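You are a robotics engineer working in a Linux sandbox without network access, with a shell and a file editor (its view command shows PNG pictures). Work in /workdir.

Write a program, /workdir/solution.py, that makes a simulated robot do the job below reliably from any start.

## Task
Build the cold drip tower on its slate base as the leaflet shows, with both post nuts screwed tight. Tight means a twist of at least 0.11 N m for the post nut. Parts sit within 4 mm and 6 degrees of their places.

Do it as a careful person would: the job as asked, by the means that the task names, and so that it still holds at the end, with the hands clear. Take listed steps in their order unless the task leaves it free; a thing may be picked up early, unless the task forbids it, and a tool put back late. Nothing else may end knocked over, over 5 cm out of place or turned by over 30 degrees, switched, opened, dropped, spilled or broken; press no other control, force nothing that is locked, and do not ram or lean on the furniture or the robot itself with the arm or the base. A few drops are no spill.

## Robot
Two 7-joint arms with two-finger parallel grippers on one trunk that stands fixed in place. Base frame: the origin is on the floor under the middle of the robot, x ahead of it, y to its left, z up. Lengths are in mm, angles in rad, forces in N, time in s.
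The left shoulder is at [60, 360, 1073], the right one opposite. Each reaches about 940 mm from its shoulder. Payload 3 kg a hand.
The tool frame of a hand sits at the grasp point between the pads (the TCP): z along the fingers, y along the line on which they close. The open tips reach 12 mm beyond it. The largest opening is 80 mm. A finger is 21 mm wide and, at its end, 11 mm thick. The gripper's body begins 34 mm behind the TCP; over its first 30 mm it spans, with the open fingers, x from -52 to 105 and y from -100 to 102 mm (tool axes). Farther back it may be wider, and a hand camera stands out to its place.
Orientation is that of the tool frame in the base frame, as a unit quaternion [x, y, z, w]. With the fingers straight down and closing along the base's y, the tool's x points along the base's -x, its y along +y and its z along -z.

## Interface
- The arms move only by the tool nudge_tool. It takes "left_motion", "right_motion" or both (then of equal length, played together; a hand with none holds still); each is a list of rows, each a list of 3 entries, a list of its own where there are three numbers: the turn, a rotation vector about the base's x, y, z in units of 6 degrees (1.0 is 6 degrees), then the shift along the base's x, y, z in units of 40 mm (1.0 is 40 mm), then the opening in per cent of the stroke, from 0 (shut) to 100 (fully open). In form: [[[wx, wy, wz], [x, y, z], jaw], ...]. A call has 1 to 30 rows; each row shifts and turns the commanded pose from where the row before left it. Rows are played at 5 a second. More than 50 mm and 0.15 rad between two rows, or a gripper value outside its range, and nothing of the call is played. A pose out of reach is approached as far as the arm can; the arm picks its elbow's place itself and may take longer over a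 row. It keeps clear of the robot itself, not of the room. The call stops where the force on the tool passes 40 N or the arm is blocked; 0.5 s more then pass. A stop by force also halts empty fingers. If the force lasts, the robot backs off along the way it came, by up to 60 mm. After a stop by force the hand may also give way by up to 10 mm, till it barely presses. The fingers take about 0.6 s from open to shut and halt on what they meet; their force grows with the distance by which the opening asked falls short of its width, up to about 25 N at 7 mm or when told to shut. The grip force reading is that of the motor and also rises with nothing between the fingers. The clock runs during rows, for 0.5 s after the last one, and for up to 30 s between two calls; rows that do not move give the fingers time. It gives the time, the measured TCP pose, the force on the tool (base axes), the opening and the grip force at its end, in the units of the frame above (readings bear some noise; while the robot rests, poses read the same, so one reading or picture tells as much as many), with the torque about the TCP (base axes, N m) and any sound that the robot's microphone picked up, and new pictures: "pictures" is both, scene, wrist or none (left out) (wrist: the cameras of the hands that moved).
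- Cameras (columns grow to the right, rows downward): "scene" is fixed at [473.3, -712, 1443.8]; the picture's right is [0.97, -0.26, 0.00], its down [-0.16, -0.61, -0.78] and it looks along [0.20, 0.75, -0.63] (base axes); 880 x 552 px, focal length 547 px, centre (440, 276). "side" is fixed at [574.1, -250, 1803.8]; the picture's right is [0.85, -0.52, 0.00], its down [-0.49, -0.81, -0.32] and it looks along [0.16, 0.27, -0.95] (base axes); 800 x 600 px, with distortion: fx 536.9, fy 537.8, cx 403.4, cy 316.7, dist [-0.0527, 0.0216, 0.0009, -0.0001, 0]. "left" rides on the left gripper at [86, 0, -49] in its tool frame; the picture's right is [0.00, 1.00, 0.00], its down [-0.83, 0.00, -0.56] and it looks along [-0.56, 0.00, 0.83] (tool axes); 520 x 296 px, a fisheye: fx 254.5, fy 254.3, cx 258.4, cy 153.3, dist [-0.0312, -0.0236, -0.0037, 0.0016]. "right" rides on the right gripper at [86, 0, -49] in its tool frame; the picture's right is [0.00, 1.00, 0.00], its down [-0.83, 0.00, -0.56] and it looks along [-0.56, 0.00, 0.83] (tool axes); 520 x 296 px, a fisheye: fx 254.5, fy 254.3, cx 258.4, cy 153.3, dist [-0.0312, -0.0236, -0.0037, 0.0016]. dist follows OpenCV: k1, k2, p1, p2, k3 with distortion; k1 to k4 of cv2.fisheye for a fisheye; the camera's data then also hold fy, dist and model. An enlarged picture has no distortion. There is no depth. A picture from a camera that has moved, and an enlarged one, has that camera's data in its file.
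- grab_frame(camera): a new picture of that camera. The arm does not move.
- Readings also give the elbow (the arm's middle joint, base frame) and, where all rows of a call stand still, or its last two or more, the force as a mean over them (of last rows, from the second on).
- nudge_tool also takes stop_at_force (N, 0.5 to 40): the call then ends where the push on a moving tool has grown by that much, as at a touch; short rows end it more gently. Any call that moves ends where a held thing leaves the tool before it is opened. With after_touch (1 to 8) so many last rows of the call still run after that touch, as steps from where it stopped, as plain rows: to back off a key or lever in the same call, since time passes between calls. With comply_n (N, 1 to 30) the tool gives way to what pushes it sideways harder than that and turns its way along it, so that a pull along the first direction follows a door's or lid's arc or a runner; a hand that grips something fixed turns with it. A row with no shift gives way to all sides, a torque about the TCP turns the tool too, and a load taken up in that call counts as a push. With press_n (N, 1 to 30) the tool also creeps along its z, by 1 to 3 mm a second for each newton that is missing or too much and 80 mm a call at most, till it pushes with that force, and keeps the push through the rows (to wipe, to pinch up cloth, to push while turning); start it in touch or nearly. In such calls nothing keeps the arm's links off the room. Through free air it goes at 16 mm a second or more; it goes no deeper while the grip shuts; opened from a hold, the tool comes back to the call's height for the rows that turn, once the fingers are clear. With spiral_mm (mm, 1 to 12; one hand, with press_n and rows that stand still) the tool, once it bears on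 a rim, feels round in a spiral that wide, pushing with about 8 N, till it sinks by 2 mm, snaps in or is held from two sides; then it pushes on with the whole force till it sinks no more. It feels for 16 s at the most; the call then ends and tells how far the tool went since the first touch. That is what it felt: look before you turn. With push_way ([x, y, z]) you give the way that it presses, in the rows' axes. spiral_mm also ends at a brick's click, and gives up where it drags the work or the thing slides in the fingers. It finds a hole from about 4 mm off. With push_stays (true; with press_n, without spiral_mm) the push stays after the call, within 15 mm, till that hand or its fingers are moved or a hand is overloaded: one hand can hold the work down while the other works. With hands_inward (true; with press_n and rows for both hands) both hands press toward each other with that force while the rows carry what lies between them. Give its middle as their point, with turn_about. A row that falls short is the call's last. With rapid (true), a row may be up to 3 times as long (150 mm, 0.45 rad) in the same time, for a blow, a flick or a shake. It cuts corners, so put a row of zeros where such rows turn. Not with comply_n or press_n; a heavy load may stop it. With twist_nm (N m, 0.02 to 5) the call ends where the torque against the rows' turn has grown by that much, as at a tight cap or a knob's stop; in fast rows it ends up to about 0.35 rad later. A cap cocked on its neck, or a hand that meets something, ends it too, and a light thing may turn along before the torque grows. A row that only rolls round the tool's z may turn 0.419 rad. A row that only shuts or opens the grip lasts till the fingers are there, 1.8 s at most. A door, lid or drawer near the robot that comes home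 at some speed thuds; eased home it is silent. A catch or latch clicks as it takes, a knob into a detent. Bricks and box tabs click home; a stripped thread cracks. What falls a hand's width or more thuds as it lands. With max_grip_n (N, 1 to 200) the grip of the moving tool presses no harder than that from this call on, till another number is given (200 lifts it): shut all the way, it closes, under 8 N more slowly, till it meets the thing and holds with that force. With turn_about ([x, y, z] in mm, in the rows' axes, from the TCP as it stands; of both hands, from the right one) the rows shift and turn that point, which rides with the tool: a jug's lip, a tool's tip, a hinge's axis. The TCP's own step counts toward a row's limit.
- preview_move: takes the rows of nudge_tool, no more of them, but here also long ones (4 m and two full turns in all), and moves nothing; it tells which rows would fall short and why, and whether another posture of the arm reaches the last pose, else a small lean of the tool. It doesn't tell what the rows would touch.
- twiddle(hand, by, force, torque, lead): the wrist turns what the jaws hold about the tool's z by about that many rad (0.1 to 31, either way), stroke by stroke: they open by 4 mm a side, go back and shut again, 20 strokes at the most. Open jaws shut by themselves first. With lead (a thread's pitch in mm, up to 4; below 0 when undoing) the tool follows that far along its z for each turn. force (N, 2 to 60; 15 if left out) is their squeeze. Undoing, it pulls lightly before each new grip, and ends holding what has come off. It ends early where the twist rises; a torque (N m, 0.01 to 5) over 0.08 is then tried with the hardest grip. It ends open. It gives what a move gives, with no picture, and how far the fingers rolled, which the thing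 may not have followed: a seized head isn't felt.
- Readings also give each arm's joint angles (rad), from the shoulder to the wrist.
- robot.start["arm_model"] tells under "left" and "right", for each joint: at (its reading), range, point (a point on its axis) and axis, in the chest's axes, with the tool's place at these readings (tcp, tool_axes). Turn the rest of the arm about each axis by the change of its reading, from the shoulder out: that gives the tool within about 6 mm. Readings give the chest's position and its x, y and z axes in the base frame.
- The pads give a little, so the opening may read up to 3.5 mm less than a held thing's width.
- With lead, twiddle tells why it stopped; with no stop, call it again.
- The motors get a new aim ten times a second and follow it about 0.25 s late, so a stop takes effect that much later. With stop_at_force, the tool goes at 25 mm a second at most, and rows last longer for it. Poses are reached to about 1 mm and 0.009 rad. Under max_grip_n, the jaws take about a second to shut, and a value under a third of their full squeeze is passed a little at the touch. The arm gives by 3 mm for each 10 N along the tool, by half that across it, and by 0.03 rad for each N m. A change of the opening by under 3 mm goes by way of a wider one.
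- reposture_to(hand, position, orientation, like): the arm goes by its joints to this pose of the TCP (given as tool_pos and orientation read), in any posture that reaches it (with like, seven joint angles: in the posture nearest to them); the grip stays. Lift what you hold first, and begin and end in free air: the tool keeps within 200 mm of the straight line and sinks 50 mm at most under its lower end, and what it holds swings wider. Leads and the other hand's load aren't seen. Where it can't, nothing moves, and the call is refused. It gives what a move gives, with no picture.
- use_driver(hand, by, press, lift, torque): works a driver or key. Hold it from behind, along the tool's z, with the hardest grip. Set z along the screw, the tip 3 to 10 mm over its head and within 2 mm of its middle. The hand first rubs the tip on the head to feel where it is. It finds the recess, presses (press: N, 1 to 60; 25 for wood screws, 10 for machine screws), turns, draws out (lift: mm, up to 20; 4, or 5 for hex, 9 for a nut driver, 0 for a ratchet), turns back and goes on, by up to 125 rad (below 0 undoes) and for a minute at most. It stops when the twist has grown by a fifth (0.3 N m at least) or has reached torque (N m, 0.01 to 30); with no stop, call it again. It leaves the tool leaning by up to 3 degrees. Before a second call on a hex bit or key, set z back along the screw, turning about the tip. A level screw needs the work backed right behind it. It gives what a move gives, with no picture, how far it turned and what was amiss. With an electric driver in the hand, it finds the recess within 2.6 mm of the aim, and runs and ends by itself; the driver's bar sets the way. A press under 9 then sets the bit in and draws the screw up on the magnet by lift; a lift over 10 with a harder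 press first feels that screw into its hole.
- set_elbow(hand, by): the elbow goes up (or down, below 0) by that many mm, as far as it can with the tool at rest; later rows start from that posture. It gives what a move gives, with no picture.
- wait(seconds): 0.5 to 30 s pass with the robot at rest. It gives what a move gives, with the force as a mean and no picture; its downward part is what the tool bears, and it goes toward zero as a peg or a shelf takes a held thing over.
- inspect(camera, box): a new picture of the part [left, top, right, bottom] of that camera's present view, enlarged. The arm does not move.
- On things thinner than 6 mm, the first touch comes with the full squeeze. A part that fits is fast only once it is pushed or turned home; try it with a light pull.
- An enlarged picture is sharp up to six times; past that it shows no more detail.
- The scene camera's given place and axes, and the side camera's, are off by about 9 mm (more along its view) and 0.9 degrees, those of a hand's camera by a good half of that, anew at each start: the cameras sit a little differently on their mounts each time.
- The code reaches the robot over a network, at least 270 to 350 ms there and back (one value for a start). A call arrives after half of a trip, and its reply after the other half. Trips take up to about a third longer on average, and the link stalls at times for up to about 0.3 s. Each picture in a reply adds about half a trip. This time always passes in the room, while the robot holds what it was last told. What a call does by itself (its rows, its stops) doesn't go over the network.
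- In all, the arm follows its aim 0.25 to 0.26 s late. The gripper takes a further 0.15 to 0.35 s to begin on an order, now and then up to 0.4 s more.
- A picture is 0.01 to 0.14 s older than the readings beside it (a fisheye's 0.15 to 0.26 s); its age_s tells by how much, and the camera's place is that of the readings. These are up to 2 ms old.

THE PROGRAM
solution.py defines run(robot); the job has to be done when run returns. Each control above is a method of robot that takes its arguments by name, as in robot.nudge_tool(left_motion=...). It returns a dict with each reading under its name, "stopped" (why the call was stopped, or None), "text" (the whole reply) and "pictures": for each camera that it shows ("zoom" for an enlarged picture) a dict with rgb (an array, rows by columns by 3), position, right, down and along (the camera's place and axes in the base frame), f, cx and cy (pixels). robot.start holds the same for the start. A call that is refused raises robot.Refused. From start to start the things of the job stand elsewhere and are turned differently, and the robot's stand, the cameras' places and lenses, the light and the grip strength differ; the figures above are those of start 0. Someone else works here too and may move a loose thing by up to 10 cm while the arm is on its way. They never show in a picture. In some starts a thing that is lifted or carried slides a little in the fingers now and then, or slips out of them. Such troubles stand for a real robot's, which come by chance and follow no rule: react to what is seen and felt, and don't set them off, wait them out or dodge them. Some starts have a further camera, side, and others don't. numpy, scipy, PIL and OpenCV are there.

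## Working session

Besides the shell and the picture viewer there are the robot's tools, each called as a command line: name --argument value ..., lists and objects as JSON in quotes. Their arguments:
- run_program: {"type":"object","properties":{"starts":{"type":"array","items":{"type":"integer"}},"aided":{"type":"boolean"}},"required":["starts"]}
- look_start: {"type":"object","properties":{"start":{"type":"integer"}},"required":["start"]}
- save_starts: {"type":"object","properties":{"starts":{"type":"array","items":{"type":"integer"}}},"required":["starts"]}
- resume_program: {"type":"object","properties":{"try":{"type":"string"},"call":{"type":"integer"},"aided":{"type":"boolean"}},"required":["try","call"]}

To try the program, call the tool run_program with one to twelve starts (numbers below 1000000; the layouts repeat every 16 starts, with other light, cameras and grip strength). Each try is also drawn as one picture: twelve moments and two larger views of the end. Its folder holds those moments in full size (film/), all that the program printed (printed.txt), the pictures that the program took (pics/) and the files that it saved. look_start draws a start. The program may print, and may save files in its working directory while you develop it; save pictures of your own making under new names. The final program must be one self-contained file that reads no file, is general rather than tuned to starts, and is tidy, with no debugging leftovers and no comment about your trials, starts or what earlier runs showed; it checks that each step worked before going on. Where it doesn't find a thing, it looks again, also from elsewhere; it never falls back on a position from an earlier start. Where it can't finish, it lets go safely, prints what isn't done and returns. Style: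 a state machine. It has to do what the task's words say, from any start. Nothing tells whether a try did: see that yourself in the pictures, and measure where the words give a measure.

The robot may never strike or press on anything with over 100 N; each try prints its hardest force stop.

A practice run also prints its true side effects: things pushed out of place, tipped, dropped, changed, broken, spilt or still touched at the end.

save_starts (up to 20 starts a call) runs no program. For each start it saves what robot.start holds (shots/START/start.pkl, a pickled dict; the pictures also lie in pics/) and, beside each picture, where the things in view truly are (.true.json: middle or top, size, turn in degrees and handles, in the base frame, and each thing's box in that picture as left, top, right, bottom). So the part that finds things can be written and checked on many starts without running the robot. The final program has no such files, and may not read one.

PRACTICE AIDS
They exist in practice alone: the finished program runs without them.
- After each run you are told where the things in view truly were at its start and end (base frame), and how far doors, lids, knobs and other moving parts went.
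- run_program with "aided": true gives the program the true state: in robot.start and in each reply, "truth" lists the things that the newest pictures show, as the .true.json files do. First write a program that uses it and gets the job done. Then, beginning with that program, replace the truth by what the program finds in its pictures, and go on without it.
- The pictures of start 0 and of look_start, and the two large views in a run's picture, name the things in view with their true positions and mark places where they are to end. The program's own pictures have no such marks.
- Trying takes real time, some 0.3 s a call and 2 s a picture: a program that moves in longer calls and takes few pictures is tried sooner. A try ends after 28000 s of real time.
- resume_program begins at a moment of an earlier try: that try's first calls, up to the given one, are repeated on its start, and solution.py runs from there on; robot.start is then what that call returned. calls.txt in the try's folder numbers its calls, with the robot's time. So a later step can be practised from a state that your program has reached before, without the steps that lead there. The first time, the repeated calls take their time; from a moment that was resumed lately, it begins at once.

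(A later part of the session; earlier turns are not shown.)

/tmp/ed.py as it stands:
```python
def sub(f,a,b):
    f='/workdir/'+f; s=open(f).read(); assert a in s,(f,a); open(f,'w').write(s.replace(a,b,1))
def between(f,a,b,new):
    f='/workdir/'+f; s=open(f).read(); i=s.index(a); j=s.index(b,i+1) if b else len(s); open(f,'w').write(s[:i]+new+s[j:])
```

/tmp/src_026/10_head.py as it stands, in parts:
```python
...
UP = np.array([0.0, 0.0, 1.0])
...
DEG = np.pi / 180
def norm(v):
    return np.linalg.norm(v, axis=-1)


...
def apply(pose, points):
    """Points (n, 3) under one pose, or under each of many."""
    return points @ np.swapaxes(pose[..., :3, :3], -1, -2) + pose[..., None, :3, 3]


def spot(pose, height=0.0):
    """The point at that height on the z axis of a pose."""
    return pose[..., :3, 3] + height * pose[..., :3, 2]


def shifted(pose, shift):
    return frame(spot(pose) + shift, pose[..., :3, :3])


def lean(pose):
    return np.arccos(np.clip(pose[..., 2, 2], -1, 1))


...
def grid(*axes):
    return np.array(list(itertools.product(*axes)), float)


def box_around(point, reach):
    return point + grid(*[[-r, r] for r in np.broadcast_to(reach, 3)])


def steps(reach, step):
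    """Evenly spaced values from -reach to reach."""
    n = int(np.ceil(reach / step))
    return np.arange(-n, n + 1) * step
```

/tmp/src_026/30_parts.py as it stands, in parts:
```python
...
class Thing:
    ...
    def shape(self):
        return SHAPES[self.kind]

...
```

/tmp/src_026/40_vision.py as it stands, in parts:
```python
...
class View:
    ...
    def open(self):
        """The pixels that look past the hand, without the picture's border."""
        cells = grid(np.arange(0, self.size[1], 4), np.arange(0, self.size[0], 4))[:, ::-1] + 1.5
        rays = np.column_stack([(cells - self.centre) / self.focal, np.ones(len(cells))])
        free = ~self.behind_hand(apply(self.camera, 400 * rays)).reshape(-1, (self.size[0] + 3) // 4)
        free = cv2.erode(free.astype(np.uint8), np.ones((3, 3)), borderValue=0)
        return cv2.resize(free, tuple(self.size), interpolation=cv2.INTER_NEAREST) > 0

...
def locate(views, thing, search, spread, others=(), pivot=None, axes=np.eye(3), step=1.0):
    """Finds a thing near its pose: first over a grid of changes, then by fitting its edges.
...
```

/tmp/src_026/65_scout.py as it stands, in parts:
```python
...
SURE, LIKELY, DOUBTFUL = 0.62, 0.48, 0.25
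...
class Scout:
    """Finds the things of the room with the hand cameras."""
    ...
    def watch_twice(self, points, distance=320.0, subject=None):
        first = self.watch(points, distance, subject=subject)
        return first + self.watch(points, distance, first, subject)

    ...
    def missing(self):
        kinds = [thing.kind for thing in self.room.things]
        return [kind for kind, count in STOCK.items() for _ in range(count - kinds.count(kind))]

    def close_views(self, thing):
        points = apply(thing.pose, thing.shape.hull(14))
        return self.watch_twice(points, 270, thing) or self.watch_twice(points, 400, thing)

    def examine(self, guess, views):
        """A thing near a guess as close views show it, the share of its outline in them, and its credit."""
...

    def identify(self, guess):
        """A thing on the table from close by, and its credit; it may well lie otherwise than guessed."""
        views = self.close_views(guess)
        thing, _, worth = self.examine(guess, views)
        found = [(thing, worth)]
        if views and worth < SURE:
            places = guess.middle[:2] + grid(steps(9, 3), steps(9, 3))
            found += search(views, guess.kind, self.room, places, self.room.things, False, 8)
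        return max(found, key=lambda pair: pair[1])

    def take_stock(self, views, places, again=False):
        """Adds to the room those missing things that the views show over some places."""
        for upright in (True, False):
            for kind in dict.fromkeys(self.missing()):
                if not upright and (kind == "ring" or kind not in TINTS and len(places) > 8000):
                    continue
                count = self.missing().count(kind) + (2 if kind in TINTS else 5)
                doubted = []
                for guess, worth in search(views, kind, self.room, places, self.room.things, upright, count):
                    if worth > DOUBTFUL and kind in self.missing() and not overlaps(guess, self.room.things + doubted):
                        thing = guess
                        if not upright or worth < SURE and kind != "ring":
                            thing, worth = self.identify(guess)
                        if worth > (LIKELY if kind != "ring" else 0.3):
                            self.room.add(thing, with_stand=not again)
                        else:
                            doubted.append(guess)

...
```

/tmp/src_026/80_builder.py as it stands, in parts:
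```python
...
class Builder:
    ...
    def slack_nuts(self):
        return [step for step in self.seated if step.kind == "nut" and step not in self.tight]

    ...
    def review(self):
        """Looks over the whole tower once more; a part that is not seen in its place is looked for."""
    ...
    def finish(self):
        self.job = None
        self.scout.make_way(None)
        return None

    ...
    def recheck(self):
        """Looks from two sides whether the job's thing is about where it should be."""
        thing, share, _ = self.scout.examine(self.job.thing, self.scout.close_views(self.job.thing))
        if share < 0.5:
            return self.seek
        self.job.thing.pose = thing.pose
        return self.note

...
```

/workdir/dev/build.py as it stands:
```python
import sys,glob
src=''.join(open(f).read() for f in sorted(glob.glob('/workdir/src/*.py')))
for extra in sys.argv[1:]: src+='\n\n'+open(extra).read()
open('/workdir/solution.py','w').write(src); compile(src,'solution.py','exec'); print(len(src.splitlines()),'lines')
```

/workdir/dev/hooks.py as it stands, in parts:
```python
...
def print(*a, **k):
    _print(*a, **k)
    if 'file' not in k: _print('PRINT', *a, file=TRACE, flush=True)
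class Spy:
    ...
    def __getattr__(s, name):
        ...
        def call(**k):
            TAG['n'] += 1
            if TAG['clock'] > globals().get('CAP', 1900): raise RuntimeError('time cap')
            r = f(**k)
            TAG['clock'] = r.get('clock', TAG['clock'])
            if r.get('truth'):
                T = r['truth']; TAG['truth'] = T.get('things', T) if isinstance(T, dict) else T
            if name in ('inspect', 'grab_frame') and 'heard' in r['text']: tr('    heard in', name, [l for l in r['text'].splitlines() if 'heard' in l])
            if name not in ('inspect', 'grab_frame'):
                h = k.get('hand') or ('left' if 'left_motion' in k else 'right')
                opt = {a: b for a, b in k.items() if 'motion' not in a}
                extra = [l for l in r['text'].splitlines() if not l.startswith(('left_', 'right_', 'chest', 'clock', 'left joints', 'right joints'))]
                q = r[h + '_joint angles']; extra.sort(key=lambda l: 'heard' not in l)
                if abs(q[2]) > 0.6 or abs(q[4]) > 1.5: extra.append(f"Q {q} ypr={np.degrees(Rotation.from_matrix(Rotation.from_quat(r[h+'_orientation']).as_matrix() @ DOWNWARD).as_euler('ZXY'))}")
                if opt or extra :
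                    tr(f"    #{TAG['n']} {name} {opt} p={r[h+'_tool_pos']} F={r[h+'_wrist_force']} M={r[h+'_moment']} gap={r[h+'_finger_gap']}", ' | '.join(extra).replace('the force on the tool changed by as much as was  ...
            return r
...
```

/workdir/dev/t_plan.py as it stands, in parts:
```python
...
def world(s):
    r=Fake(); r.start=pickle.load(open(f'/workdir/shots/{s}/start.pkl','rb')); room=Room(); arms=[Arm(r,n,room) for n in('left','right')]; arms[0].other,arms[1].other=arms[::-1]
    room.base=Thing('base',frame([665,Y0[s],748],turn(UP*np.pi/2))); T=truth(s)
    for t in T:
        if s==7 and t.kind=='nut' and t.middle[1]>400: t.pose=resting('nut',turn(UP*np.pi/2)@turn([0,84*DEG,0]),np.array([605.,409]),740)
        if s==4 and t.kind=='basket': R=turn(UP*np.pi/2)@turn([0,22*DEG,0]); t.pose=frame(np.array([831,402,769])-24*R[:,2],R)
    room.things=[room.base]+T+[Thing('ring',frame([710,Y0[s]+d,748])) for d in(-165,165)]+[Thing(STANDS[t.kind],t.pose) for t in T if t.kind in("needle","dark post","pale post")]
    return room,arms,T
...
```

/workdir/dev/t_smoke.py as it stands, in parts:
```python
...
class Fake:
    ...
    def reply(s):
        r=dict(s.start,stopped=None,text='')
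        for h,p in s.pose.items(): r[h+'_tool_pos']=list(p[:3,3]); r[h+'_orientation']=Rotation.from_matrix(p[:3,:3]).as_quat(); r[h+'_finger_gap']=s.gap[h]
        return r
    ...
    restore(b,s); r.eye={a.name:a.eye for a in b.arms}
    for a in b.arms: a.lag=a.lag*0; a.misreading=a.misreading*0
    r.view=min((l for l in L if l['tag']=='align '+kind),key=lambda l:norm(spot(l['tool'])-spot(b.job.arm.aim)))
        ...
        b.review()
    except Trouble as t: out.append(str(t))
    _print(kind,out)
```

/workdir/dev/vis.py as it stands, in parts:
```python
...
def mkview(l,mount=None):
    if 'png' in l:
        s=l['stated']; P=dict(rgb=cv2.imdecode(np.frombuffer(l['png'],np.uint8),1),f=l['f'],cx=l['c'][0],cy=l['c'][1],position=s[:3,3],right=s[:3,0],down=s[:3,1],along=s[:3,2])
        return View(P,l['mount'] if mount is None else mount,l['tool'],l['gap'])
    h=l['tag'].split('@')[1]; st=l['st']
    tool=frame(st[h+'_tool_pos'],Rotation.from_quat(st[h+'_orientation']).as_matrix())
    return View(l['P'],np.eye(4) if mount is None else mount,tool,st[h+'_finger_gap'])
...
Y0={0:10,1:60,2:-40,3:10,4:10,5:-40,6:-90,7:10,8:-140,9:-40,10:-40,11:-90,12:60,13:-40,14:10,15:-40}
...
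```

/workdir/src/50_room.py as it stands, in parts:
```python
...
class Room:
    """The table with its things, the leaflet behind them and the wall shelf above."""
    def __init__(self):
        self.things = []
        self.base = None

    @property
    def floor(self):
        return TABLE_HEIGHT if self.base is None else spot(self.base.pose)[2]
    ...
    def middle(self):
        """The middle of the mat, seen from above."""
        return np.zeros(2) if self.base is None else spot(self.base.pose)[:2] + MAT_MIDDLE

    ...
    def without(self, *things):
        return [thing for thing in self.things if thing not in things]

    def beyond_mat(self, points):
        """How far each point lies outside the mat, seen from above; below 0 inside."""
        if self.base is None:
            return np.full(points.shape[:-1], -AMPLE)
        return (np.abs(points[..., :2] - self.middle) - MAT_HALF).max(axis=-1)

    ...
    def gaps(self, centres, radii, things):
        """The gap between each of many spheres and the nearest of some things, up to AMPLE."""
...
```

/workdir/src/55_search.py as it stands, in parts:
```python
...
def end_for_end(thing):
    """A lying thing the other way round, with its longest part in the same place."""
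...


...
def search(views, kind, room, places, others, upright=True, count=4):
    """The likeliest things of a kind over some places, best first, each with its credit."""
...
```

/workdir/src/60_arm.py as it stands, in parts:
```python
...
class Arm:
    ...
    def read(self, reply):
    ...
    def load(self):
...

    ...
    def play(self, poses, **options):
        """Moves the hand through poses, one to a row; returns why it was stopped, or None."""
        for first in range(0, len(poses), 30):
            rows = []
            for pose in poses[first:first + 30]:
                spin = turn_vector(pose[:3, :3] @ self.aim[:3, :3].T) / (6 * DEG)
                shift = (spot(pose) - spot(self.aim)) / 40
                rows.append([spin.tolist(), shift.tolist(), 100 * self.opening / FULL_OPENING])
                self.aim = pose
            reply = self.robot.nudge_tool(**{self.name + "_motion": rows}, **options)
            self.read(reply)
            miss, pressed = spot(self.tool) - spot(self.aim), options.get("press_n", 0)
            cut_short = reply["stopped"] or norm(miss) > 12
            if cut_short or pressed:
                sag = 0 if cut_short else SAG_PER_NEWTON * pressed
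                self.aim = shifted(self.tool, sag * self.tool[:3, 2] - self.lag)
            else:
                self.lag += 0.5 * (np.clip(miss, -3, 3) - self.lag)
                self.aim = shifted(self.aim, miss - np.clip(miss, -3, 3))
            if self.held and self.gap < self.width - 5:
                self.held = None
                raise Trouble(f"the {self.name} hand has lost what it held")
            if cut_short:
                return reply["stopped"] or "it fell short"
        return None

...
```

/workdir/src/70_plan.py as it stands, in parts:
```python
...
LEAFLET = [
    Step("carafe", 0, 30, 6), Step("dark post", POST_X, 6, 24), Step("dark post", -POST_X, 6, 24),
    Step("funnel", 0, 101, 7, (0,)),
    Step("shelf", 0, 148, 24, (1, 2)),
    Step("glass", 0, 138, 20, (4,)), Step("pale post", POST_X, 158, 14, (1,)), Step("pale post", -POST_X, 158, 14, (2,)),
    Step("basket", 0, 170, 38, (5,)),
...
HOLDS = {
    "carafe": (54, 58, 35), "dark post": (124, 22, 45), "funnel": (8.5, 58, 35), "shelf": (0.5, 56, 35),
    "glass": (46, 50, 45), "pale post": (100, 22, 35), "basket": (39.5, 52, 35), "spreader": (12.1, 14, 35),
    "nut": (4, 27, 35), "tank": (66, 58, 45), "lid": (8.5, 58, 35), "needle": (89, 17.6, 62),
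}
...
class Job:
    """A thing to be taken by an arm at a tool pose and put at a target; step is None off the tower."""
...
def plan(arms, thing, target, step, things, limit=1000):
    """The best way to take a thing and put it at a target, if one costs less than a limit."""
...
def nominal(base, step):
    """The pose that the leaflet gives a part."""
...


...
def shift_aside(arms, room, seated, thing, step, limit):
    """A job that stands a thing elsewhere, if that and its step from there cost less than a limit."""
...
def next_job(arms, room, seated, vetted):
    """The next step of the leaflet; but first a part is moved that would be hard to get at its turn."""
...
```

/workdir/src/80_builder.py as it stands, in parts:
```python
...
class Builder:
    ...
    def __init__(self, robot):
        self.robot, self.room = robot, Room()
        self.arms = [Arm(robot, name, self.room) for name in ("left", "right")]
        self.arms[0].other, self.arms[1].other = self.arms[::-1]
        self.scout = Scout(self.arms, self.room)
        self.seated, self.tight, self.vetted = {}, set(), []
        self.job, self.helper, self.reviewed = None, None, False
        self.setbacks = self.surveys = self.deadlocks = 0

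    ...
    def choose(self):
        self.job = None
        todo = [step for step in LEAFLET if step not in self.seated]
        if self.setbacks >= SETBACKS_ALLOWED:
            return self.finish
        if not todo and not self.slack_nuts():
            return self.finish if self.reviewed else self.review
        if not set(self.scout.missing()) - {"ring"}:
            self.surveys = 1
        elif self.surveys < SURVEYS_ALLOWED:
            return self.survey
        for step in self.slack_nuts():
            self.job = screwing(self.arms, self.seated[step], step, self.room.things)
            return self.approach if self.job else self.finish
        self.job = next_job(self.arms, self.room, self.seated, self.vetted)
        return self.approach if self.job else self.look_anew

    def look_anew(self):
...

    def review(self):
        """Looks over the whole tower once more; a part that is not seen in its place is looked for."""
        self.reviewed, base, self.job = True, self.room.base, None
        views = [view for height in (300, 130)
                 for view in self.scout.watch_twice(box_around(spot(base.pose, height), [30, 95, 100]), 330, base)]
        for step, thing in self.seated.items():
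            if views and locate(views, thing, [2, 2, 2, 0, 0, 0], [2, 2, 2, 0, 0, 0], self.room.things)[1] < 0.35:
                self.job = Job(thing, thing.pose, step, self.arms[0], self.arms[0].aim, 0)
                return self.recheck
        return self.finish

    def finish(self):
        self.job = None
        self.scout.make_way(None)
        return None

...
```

```bash
cd /workdir; cat > /tmp/e1.py <<'EOF'
exec(open('/tmp/ed.py').read())
between('src/65_scout.py','    def identify(self, guess):','    def take_stock',
'''    def identify(self, guess):
        """A thing on the table from close by, and its credit; it may well lie otherwise than guessed."""
        views = self.close_views(guess)
        found = [self.examine(guess, views)[::2]]
        if views and found[0][1] < SURE:
            places = guess.middle[:2] + grid(steps(9, 3), steps(9, 3))
            found += search(views, guess.kind, self.room, places, self.room.things, False, 8)
        thing, worth = max(found, key=lambda pair: pair[1])
        if lean(thing.pose) > 45 * DEG and guess.kind != "shelf":
            turned, _, other_worth = self.examine(end_for_end(thing), views)
            if other_worth > worth:
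                return turned, other_worth
        return thing, worth

    def find_again(self, guess):
        """A thing about where it should be, though it may be caught aslant in its seat; or None."""
        views = self.close_views(guess)
        thing, share, _ = self.examine(guess, views)
        if views and share < 0.5 and guess.shape.height > 100:
            raised = Thing(guess.kind, shifted(guess.pose, 8 * UP))
            thing, share = locate(views, raised, [0, 0, 10, 0.3, 0.3, 0], [2, 2, 2, 0.1, 0.1, 0],
                                  self.room.without(guess), spot(raised.pose, 10), step=2.5)
        return thing if share > 0.5 else None

''')
sub('src/65_scout.py','if worth > (LIKELY if kind != "ring" else 0.3):','if worth > (0.3 if kind == "ring" else LIKELY - 0.06 * again):')
between('src/80_builder.py','        thing, share, _ = self.scout.examine(self.job.thing','        self.job.thing.pose = thing.pose',
'''        thing = self.scout.find_again(self.job.thing)
        if not thing:
            return self.seek
''')
EOF
python3 /tmp/e1.py; cat > /tmp/t3.py <<'EOF'
exec(open('/workdir/dev/vis.py').read())
L=pickle.load(open('/workdir/runs/026_start49/log.pkl','rb')); V=[mkview(L[i]) for i in (42,43)]
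room=Room(); room.things=[Thing(k,p) for k,p in L[42]['things']]; room.base=room.things[0]
g=[t for t in room.things if t.kind=='dark post' and t.middle[1]>300][0]
sc=Scout([],room); sc.close_views=lambda g:V; t0=time.time()
t=sc.find_again(g); print(g.middle,t and (t.middle,lean(t.pose)/DEG,spot(t.pose)),time.time()-t0, sc.examine(t,V)[1:])
print([(x['name'],x['centre'],x['tilt']) for x in L[43]['truth'] if 'dark' in x['name']])
J=plan([],t,t.pose,None,[]) if 0 else None
EOF
python3 /tmp/t3.py; cat dev/t_plan2.py
```

```text
[824.81 385.12 831.94] (array([811.63, 373.94, 844.85]), np.float64(12.913938233336912), array([825.49, 386.28, 763.95])) 1.557157278060913 (np.float32(0.863276), np.float64(0.7601886900802179))
[('dark post', [812.0, 374.0, 844.0], 13), ('dark post', [825.0, -265.0, 831.0], 0)]
exec(open('/workdir/dev/t_plan.py').read().split("if __name__")[0])
for s in map(int,sys.argv[1:]):
    room,arms,loose=world(s); out=[]; t0=time.time(); seated={}; vetted=[]
    for t in loose:
        if t.kind=='shelf': room.things.append(Thing('shelf rest',shifted(t.pose,-10*UP)))
    for a in arms: a.aim=a.tool=a.rest
    while len(seated)<16 and len(out)<26:
        j=next_job(arms,room,seated,vetted)
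        if not j: out.append('STUCK'); break
        t=j.thing; g=inverse(t.pose)@j.pick; a=j.arm
        tl=np.degrees(np.arccos(min(1,-g[2,2])))*np.sign(g[2,0]); sh=norm(g[:2,3])
        for b in arms:
            if b is not a and b.aim is not b.rest:
                if b.route(b.rest) is None: out.append('NOREST')
                b.aim=b.rest
        a.gap=a.opening=opening_for(t.kind); r=a.route(drawn_back(j.pick)); 
        a.tool=j.pick; a.hold(t); a.aim=shifted(j.pick,HOLDS[t.kind][2]*UP); a.gap=HOLDS[t.kind][1]; a.opening=0
        P,C=stance_costs(a,Thing(t.kind,j.target),inverse(a.grip)[None],room.without(t),HOVER+j.entry); p=P[0,C.argmin()]
        r2=a.route(shifted(p,(HOVER+j.entry)*UP)); a.held=None; a.aim=drawn_back(p); a.gap=a.opening=opening_for(t.kind)
        cl=lambda q:room.margins(a.limb,np.array([drawn_back(q,b) for b in (0,20,40,60)]),opening_for(t.kind),room.without(t))[1].min()
        out.append(('' if j.step else '*')+f"{t.kind[:3]}{j.arm.name[0].upper()}{j.cost:.0f}"+(f"t{tl:.0f}" if abs(tl)>1 else '')+(f"s{sh:.0f}" if sh>1 else '')+'[%.0f,%.0f]'%(cl(j.pick),cl(p))+('' if r is not None else '!R1')+('' if r2 is not None else '!R2'))
        t.pose=j.target
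        if j.step: seated[j.step]=t
        if j.step and t.kind=='nut':
            for b in arms: b.aim=b.tool=b.rest
            sj=screwing(arms,t,j.step,room.things)
            if not sj: out.append('NOSCREW'); continue
            sj.arm.aim=sj.arm.tool=drawn_back(sj.pick,6); h=sj.arm.other; bp=bracing(h,seated[UPPER_SHELF],room.things); h.gap=h.opening=80
            out.append('NOBRACE' if bp is None else 'br%.0f%s'%(lean(bp)/DEG-180,'' if h.route(drawn_back(bp),sj.arm.sweep) is not None else '!R3'))
            for b in arms: b.aim=b.tool=b.rest
    print(s,' '.join(out),'%.0fs'%(time.time()-t0),flush=True)
```

```bash
cd /workdir; cat > /tmp/e2.py <<'EOF'
exec(open('/tmp/ed.py').read())
sub('src/50_room.py','''        self.base = None

''','''        self.base = None
        self.shaken = False

''')
sub('src/60_arm.py','''            self.read(reply)
            miss,''','''            self.read(reply)
            self.room.shaken |= any(word in reply["text"] for word in ("thud", "crash", "leant"))
            miss,''')
sub('src/80_builder.py','''        self.seated, self.tight, self.vetted = {}, set(), []''','''        self.seated, self.tight, self.vetted, self.suspects = {}, set(), [], []''')
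between('src/80_builder.py','''        if not todo and not self.slack_nuts():''','''        if not set(self.scout.missing())''',
'''        if self.suspects:
            step = self.suspects.pop()
            self.job = Job(self.seated[step], self.seated[step].pose, step, self.arms[0], self.arms[0].aim, 0)
            return self.recheck
        if self.room.shaken and self.seated:
            return self.review
        if not todo and not self.slack_nuts():
            return self.finish if self.reviewed else self.review
''')
between('src/80_builder.py','''    def review(self):''','''    def finish(self):''',
'''    def review(self):
        """Looks over the tower, at the end and after any knock; a part that is not seen in its place is suspect."""
        base, self.room.shaken = self.room.base, False
        self.reviewed = len(self.seated) == len(LEAFLET)
        top = max(step.height for step in self.seated)
        views = [view for height in (300, 130) if height < top + 130
                 for view in self.scout.watch_twice(box_around(spot(base.pose, height), [30, 95, 100]), 330, base)]
        for step, thing in self.seated.items():
            if views and locate(views, thing, [2, 2, 2, 0, 0, 0], [2, 2, 2, 0, 0, 0], self.room.things)[1] < 0.35:
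                self.suspects.append(step)
        return self.choose

''')
sub('src/80_builder.py','''        self.job = next_job(self.arms, self.room, self.seated, self.vetted)
''','''        self.job = next_job(self.arms, self.room, self.seated, self.vetted)
        self.job = self.job or clear_way(self.arms, self.room, self.seated, todo[0])
''')
open('/workdir/src/70_plan.py','a').write('''

def clear_way(arms, room, seated, step):
    """A job that takes away a loose thing which keeps the hand from the part for a step; or None."""
    loose = [thing for thing in room.things if thing.kind in HOLDS and thing not in seated.values()]
    for thing in (thing for thing in loose if thing.kind == step.kind):
        for other in sorted(loose, key=lambda other: norm(other.middle - thing.middle))[1:5]:
            if plan(arms, thing, nominal(room.base, step), step, room.without(other)):
                later = next(later for later in LEAFLET if later.kind == other.kind and later not in seated)
                job = shift_aside(arms, room, seated, other, later, 1000)
                if job:
                    return job
    return None
''')
EOF
python3 /tmp/e2.py; cat dev/t_plan.py | head -40; cat dev/t_moved.py
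```

```text
exec(open('/workdir/dev/vis.py').read())
class Fake: pass
def world(s):
    r=Fake(); r.start=pickle.load(open(f'/workdir/shots/{s}/start.pkl','rb')); room=Room(); arms=[Arm(r,n,room) for n in('left','right')]; arms[0].other,arms[1].other=arms[::-1]
    room.base=Thing('base',frame([665,Y0[s],748],turn(UP*np.pi/2))); T=truth(s)
    for t in T:
        if s==7 and t.kind=='nut' and t.middle[1]>400: t.pose=resting('nut',turn(UP*np.pi/2)@turn([0,84*DEG,0]),np.array([605.,409]),740)
        if s==4 and t.kind=='basket': R=turn(UP*np.pi/2)@turn([0,22*DEG,0]); t.pose=frame(np.array([831,402,769])-24*R[:,2],R)
    room.things=[room.base]+T+[Thing('ring',frame([710,Y0[s]+d,748])) for d in(-165,165)]+[Thing(STANDS[t.kind],t.pose) for t in T if t.kind in("needle","dark post","pale post")]
    return room,arms,T
if __name__=='__main__':
  for s in map(int,sys.argv[1:]):
    room,arms,loose=world(s); out=[]; t0=time.time()
    for st in LEAFLET:
        tg=nominal(room.base,st); C=[t for t in loose if t.kind==st.kind]
        J=[j for j in(plan(arms,t,tg,st,room.things) for t in C) if j]
        if J:
            j=min(J,key=lambda j:j.cost); t=j.thing; g=inverse(t.pose)@j.pick
            tl=np.degrees(np.arccos(min(1,-g[2,2])))*np.sign(g[2,0]); sh=norm(g[:2,3])
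            out.append(f"{st.kind[:3]}{j.arm.name[0].upper()}{j.cost:.0f}"+(f"t{tl:.0f}" if abs(tl)>1 else '')+(f"s{sh:.0f}" if sh>1 else ''))
        else:
            t=C[0]; j=plan(arms,t,None,None,room.things); out.append(f"[{st.kind[:3]} {'stage%.0f'%j.cost if j else 'BLOCKED'}]")
        loose.remove(t); t.pose=tg
    print(s,' '.join(out),'%.0fs'%(time.time()-t0),flush=True)
import pickle,glob,numpy as np,sys
for d in sorted(glob.glob('runs/'+sys.argv[1]+'_start*')):
    try: L=pickle.load(open(d+'/log.pkl','rb'))
    except Exception: continue
    if not L: continue
    last={}; out=[]
    for i,l in enumerate(L):
        for x in l['truth']:
            key=x['name']; c=np.array(x['centre'])
            known=last.setdefault(key,[])
            if abs(c[0]-665)<12 and c[2]>810: continue
            near=[k for k in known if np.linalg.norm(k[0]-c)<6]
            if near: near[0][1]=i; continue
            st=l['tag'].split()[0]
            if st in('lift','carry','align','enter','insert','release') and l['tag'].split()[-1] in key: continue
            if i>35 and known and c[2]<850:
                k=min(known,key=lambda k:np.linalg.norm(k[0]-c)); out.append(f"v{i} [{l['tag']}] {key} {k[0].astype(int).tolist()}(v{k[1]})->{c.astype(int).tolist()} t{x['tilt']}")
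            known.append([c,i])
    print(d[5:]); [print('    ',o) for o in out[:8]]
```

```bash
cd /workdir; cat > dev/t_mover.py <<'EOF'
exec(open('/workdir/dev/t_plan.py').read().split("if __name__")[0])
rng=np.random.default_rng(1)
for s in map(int,sys.argv[1:]):
    room,arms,loose=world(s); out=[]; t0=time.time(); seated={}; vetted=[]
    for t in loose:
        if t.kind=='shelf': room.things.append(Thing('shelf rest',shifted(t.pose,-10*UP)))
    for a in arms: a.aim=a.tool=a.rest
    while len(seated)<16 and len(out)<40:
        j=next_job(arms,room,seated,vetted)
        if not j: out.append('STUCK'); break
        t=j.thing
        if j.step and t.kind in('carafe','funnel','basket','spreader','nut','lid','tank','pale post','glass'):
            p0=t.pose; res=''
            for k in range(2):
                for _ in range(50):
                    a=rng.uniform(0,6.28); t.pose=shifted(p0,rng.uniform(50,100)*np.array([np.cos(a),np.sin(a),0]))
                    b=t.shape.balls
                    if room.gaps(apply(t.pose,b[:,:3]),b[:,3],room.without(t)).min()>8 and room.beyond_mat(t.middle)<-10: break
                k=next_job(arms,room,seated,list(vetted))
                if k: res+='.' if k.step else 's'
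                else: res+=('c' if clear_way(arms,room,seated,j.step) else 'X%s'%(t.middle[:2]-[0,Y0[s]]).astype(int))
            t.pose=p0; out.append(t.kind[:3]+res)
        t.pose=j.target
        if j.step: seated[j.step]=t
    print(s,' '.join(out),'%.0fs'%(time.time()-t0),flush=True)
EOF
(timeout 170 python3 dev/t_mover.py 0 6 8 3 > /tmp/m1.txt 2>&1 &) ; timeout 170 python3 dev/t_mover.py 1 14 7 12; sleep 2; cat /tmp/m1.txt
```

```text
1 car.. fun.. gla.. pal.. pal.. bas.. spr.s nut.. nut.. tan.. lid.. 45s
14 car.. fun.. gla.. pal.. pal.. bas.. spr.. nutc. nut.. tan.. lid.. 51s
7 car.. fun.. gla.. pal.. pal.. bas.. sprs. nut.. nutc. tan.. lid.. 59s
0 car.. fun.. gla.. pal.. pal.. bas.. spr.. nut.. nut.. tan.. lid.. 28s
6 car.. fun.. gla.. pal.. pal.. bas.. spr.. nut.. nut.. tan.. lid.. 27s
8 car.. fun.. gla.. pal.. pal.. bas.. spr.s nut.. nut.. tan.. lid.. 46s
3 car.. fun.. gla.. pal.. pal.. bas.. spr.. nut.. nut.. tan.. lid.. 37s
```

```bash
cd /workdir; sed -i "s/get('CAP', 1900)/get('CAP', 2100)/" dev/hooks.py; python3 dev/build.py dev/hooks.py && timeout 200 python3 dev/t_smoke.py; python3 -m pyflakes solution.py 2>/dev/null | head; cp -r src /tmp/src_027; cp -r src dev/src_027
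```

```text
2096 lines
dark post ['enter', 'insert', 'release', 'verify', 'note', 'the left arm was held up: it fell short']
dark post ['enter', 'insert', 'release', 'verify', 'note', 'the right arm was held up: it fell short']
shelf ['enter', 'insert', 'release', 'verify', 'the shelf is not seen in its place']
shelf ['enter', 'insert', 'release', 'verify', 'the shelf is not seen in its place']
nut ['enter', 'insert', 'release', 'verify', 'the nut is not seen in its place']
nut ['enter', 'insert', 'release', 'verify', 'the nut is not seen in its place']
lid ['enter', 'insert', 'release', 'verify', 'the lid is not seen in its place']
```

```bash
cd /workdir; sed -e 's/except Trouble as t: out.append(str(t))/except Trouble as t: out.append(str(t)); _print([(a.name,spot(a.aim),spot(a.tool),a.misreading,a.lag,spot(r.pose[a.name])) for a in b.arms]); traceback.print_exc(); break/' dev/t_smoke.py > /tmp/sm2.py; python3 /tmp/sm2.py 2>&1 | tail -30; tail -20 /tmp/smoke/trace.txt | cut -c1-200
```

```text
Traceback (most recent call last):
  File "/tmp/sm2.py", line 33, in <module>
    b.review()
    ~~~~~~~~^^
  File "<string>", line 2062, in g
  File "<string>", line 1917, in review
  File "<string>", line 1198, in watch_twice
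  File "<string>", line 1193, in watch
  File "<string>", line 1072, in travel
  File "<string>", line 1067, in follow
  File "<string>", line 1052, in glide
Trouble: the left arm was held up: it fell short
[('left', array([ 614.7,  -49.6, 1138.8]), array([ 614.7,  -49.6, 1138.8]), array([-3.5, 21.1, 16.4]), array([ 0., -0.,  0.]), array([ 611.2,  -28.5, 1155.2])), ('right', array([ 575., -520., 1090.]), array([ 575., -520., 1090.]), array([-0.,  0., -0.]), array([ 0., -0.,  0.]), array([ 575., -520., 1090.]))]
align dark post #0 t=0 cpu=1
    v0 dark post share=0.86 credit=0.78 d=[-0.   0.1  0.2] at=[666.4 -17.7 781.5] lean=[-0.2  0.4]
    #2 nudge_tool {'stop_at_force': 5} p=[np.float64(664.1029435573791), np.float64(-17.047632719667906), np.float64(926.9045798186611)] F=[-0.4, 0.6, -0.7] M=[0.03, 0.02, 0.02] gap=22 
    v1 dark post share=0.86 credit=0.78 d=[-0.  0.  0.] at=[664.2 -16.2 790.5] lean=[-0.  0.]
    #5 nudge_tool {'stop_at_force': 5} p=[np.float64(654.4078431780923), np.float64(41.41481491773062), np.float64(963.3979895905335)] F=[-0.4, 0.6, -0.7] M=[0.03, 0.02, 0.02] gap=22 
enter dark post #5 t=0.0 cpu=2 short=45.21 tool=[-70.1   0.5   0.2]
    #6 nudge_tool {'stop_at_force': 3.5} p=[np.float64(654.4078431780923), np.float64(41.41481491773062), np.float64(935.1893377669548)] F=[-0.4, 0.6, -0.7] M=[0.03, 0.02, 0.02] gap=22 
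insert dark post #6 t=0.0 cpu=2 short=17.00 tool=[-70.1   0.5   0.2]
    #7 nudge_tool {'stop_at_force': 3.5} p=[np.float64(654.4078431780923), np.float64(41.41481491773062), np.float64(914.1893377669548)] F=[-0.4, 0.6, -0.7] M=[0.03, 0.02, 0.02] gap=22 
release dark post #7 t=0.0 cpu=2 short=-4.00 tool=[-70.1   0.5   0.2]
verify dark post #9 t=0.0 cpu=2
    v2 dark post share=0.35 credit=0.33 d=[-0.  -1.3 -2.9] at=[664.2 -17.4 751.6] lean=[0.4 0.1]
    v2 dark post share=0.39 credit=0.36 d=[-0.2  1.9  0. ] at=[663.9 -14.3 754.5] lean=[0. 0.]
review dark post #11 t=0.0 cpu=2
```

```bash
cd /workdir; sed -i 's/a.lag=a.lag\*0; a.misreading=a.misreading\*0/a.lag=a.lag*0; a.misreading=a.misreading*0; a.reading=spot(a.aim)/; s/        b.review()/        b.job=None; out.append(b.review().__name__); out.append(len(b.suspects)); st=b.choose(); out.append(st.__name__); out.append(st().__name__)/' dev/t_smoke.py; timeout 200 python3 dev/t_smoke.py 2>&1 | tail
```

```text
dark post ['enter', 'insert', 'release', 'verify', 'note', 'choose', 1, 'recheck', 'seek']
dark post ['enter', 'insert', 'release', 'verify', 'the dark post is not seen in its place']
shelf ['enter', 'insert', 'release', 'verify', 'the shelf is not seen in its place']
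shelf ['enter', 'insert', 'release', 'verify', 'the shelf is not seen in its place']
nut ['enter', 'insert', 'release', 'verify', 'the nut is not seen in its place']
nut ['enter', 'insert', 'release', 'verify', 'the nut is not seen in its place']
lid ['enter', 'insert', 'release', 'verify', 'the lid is not seen in its place']
```

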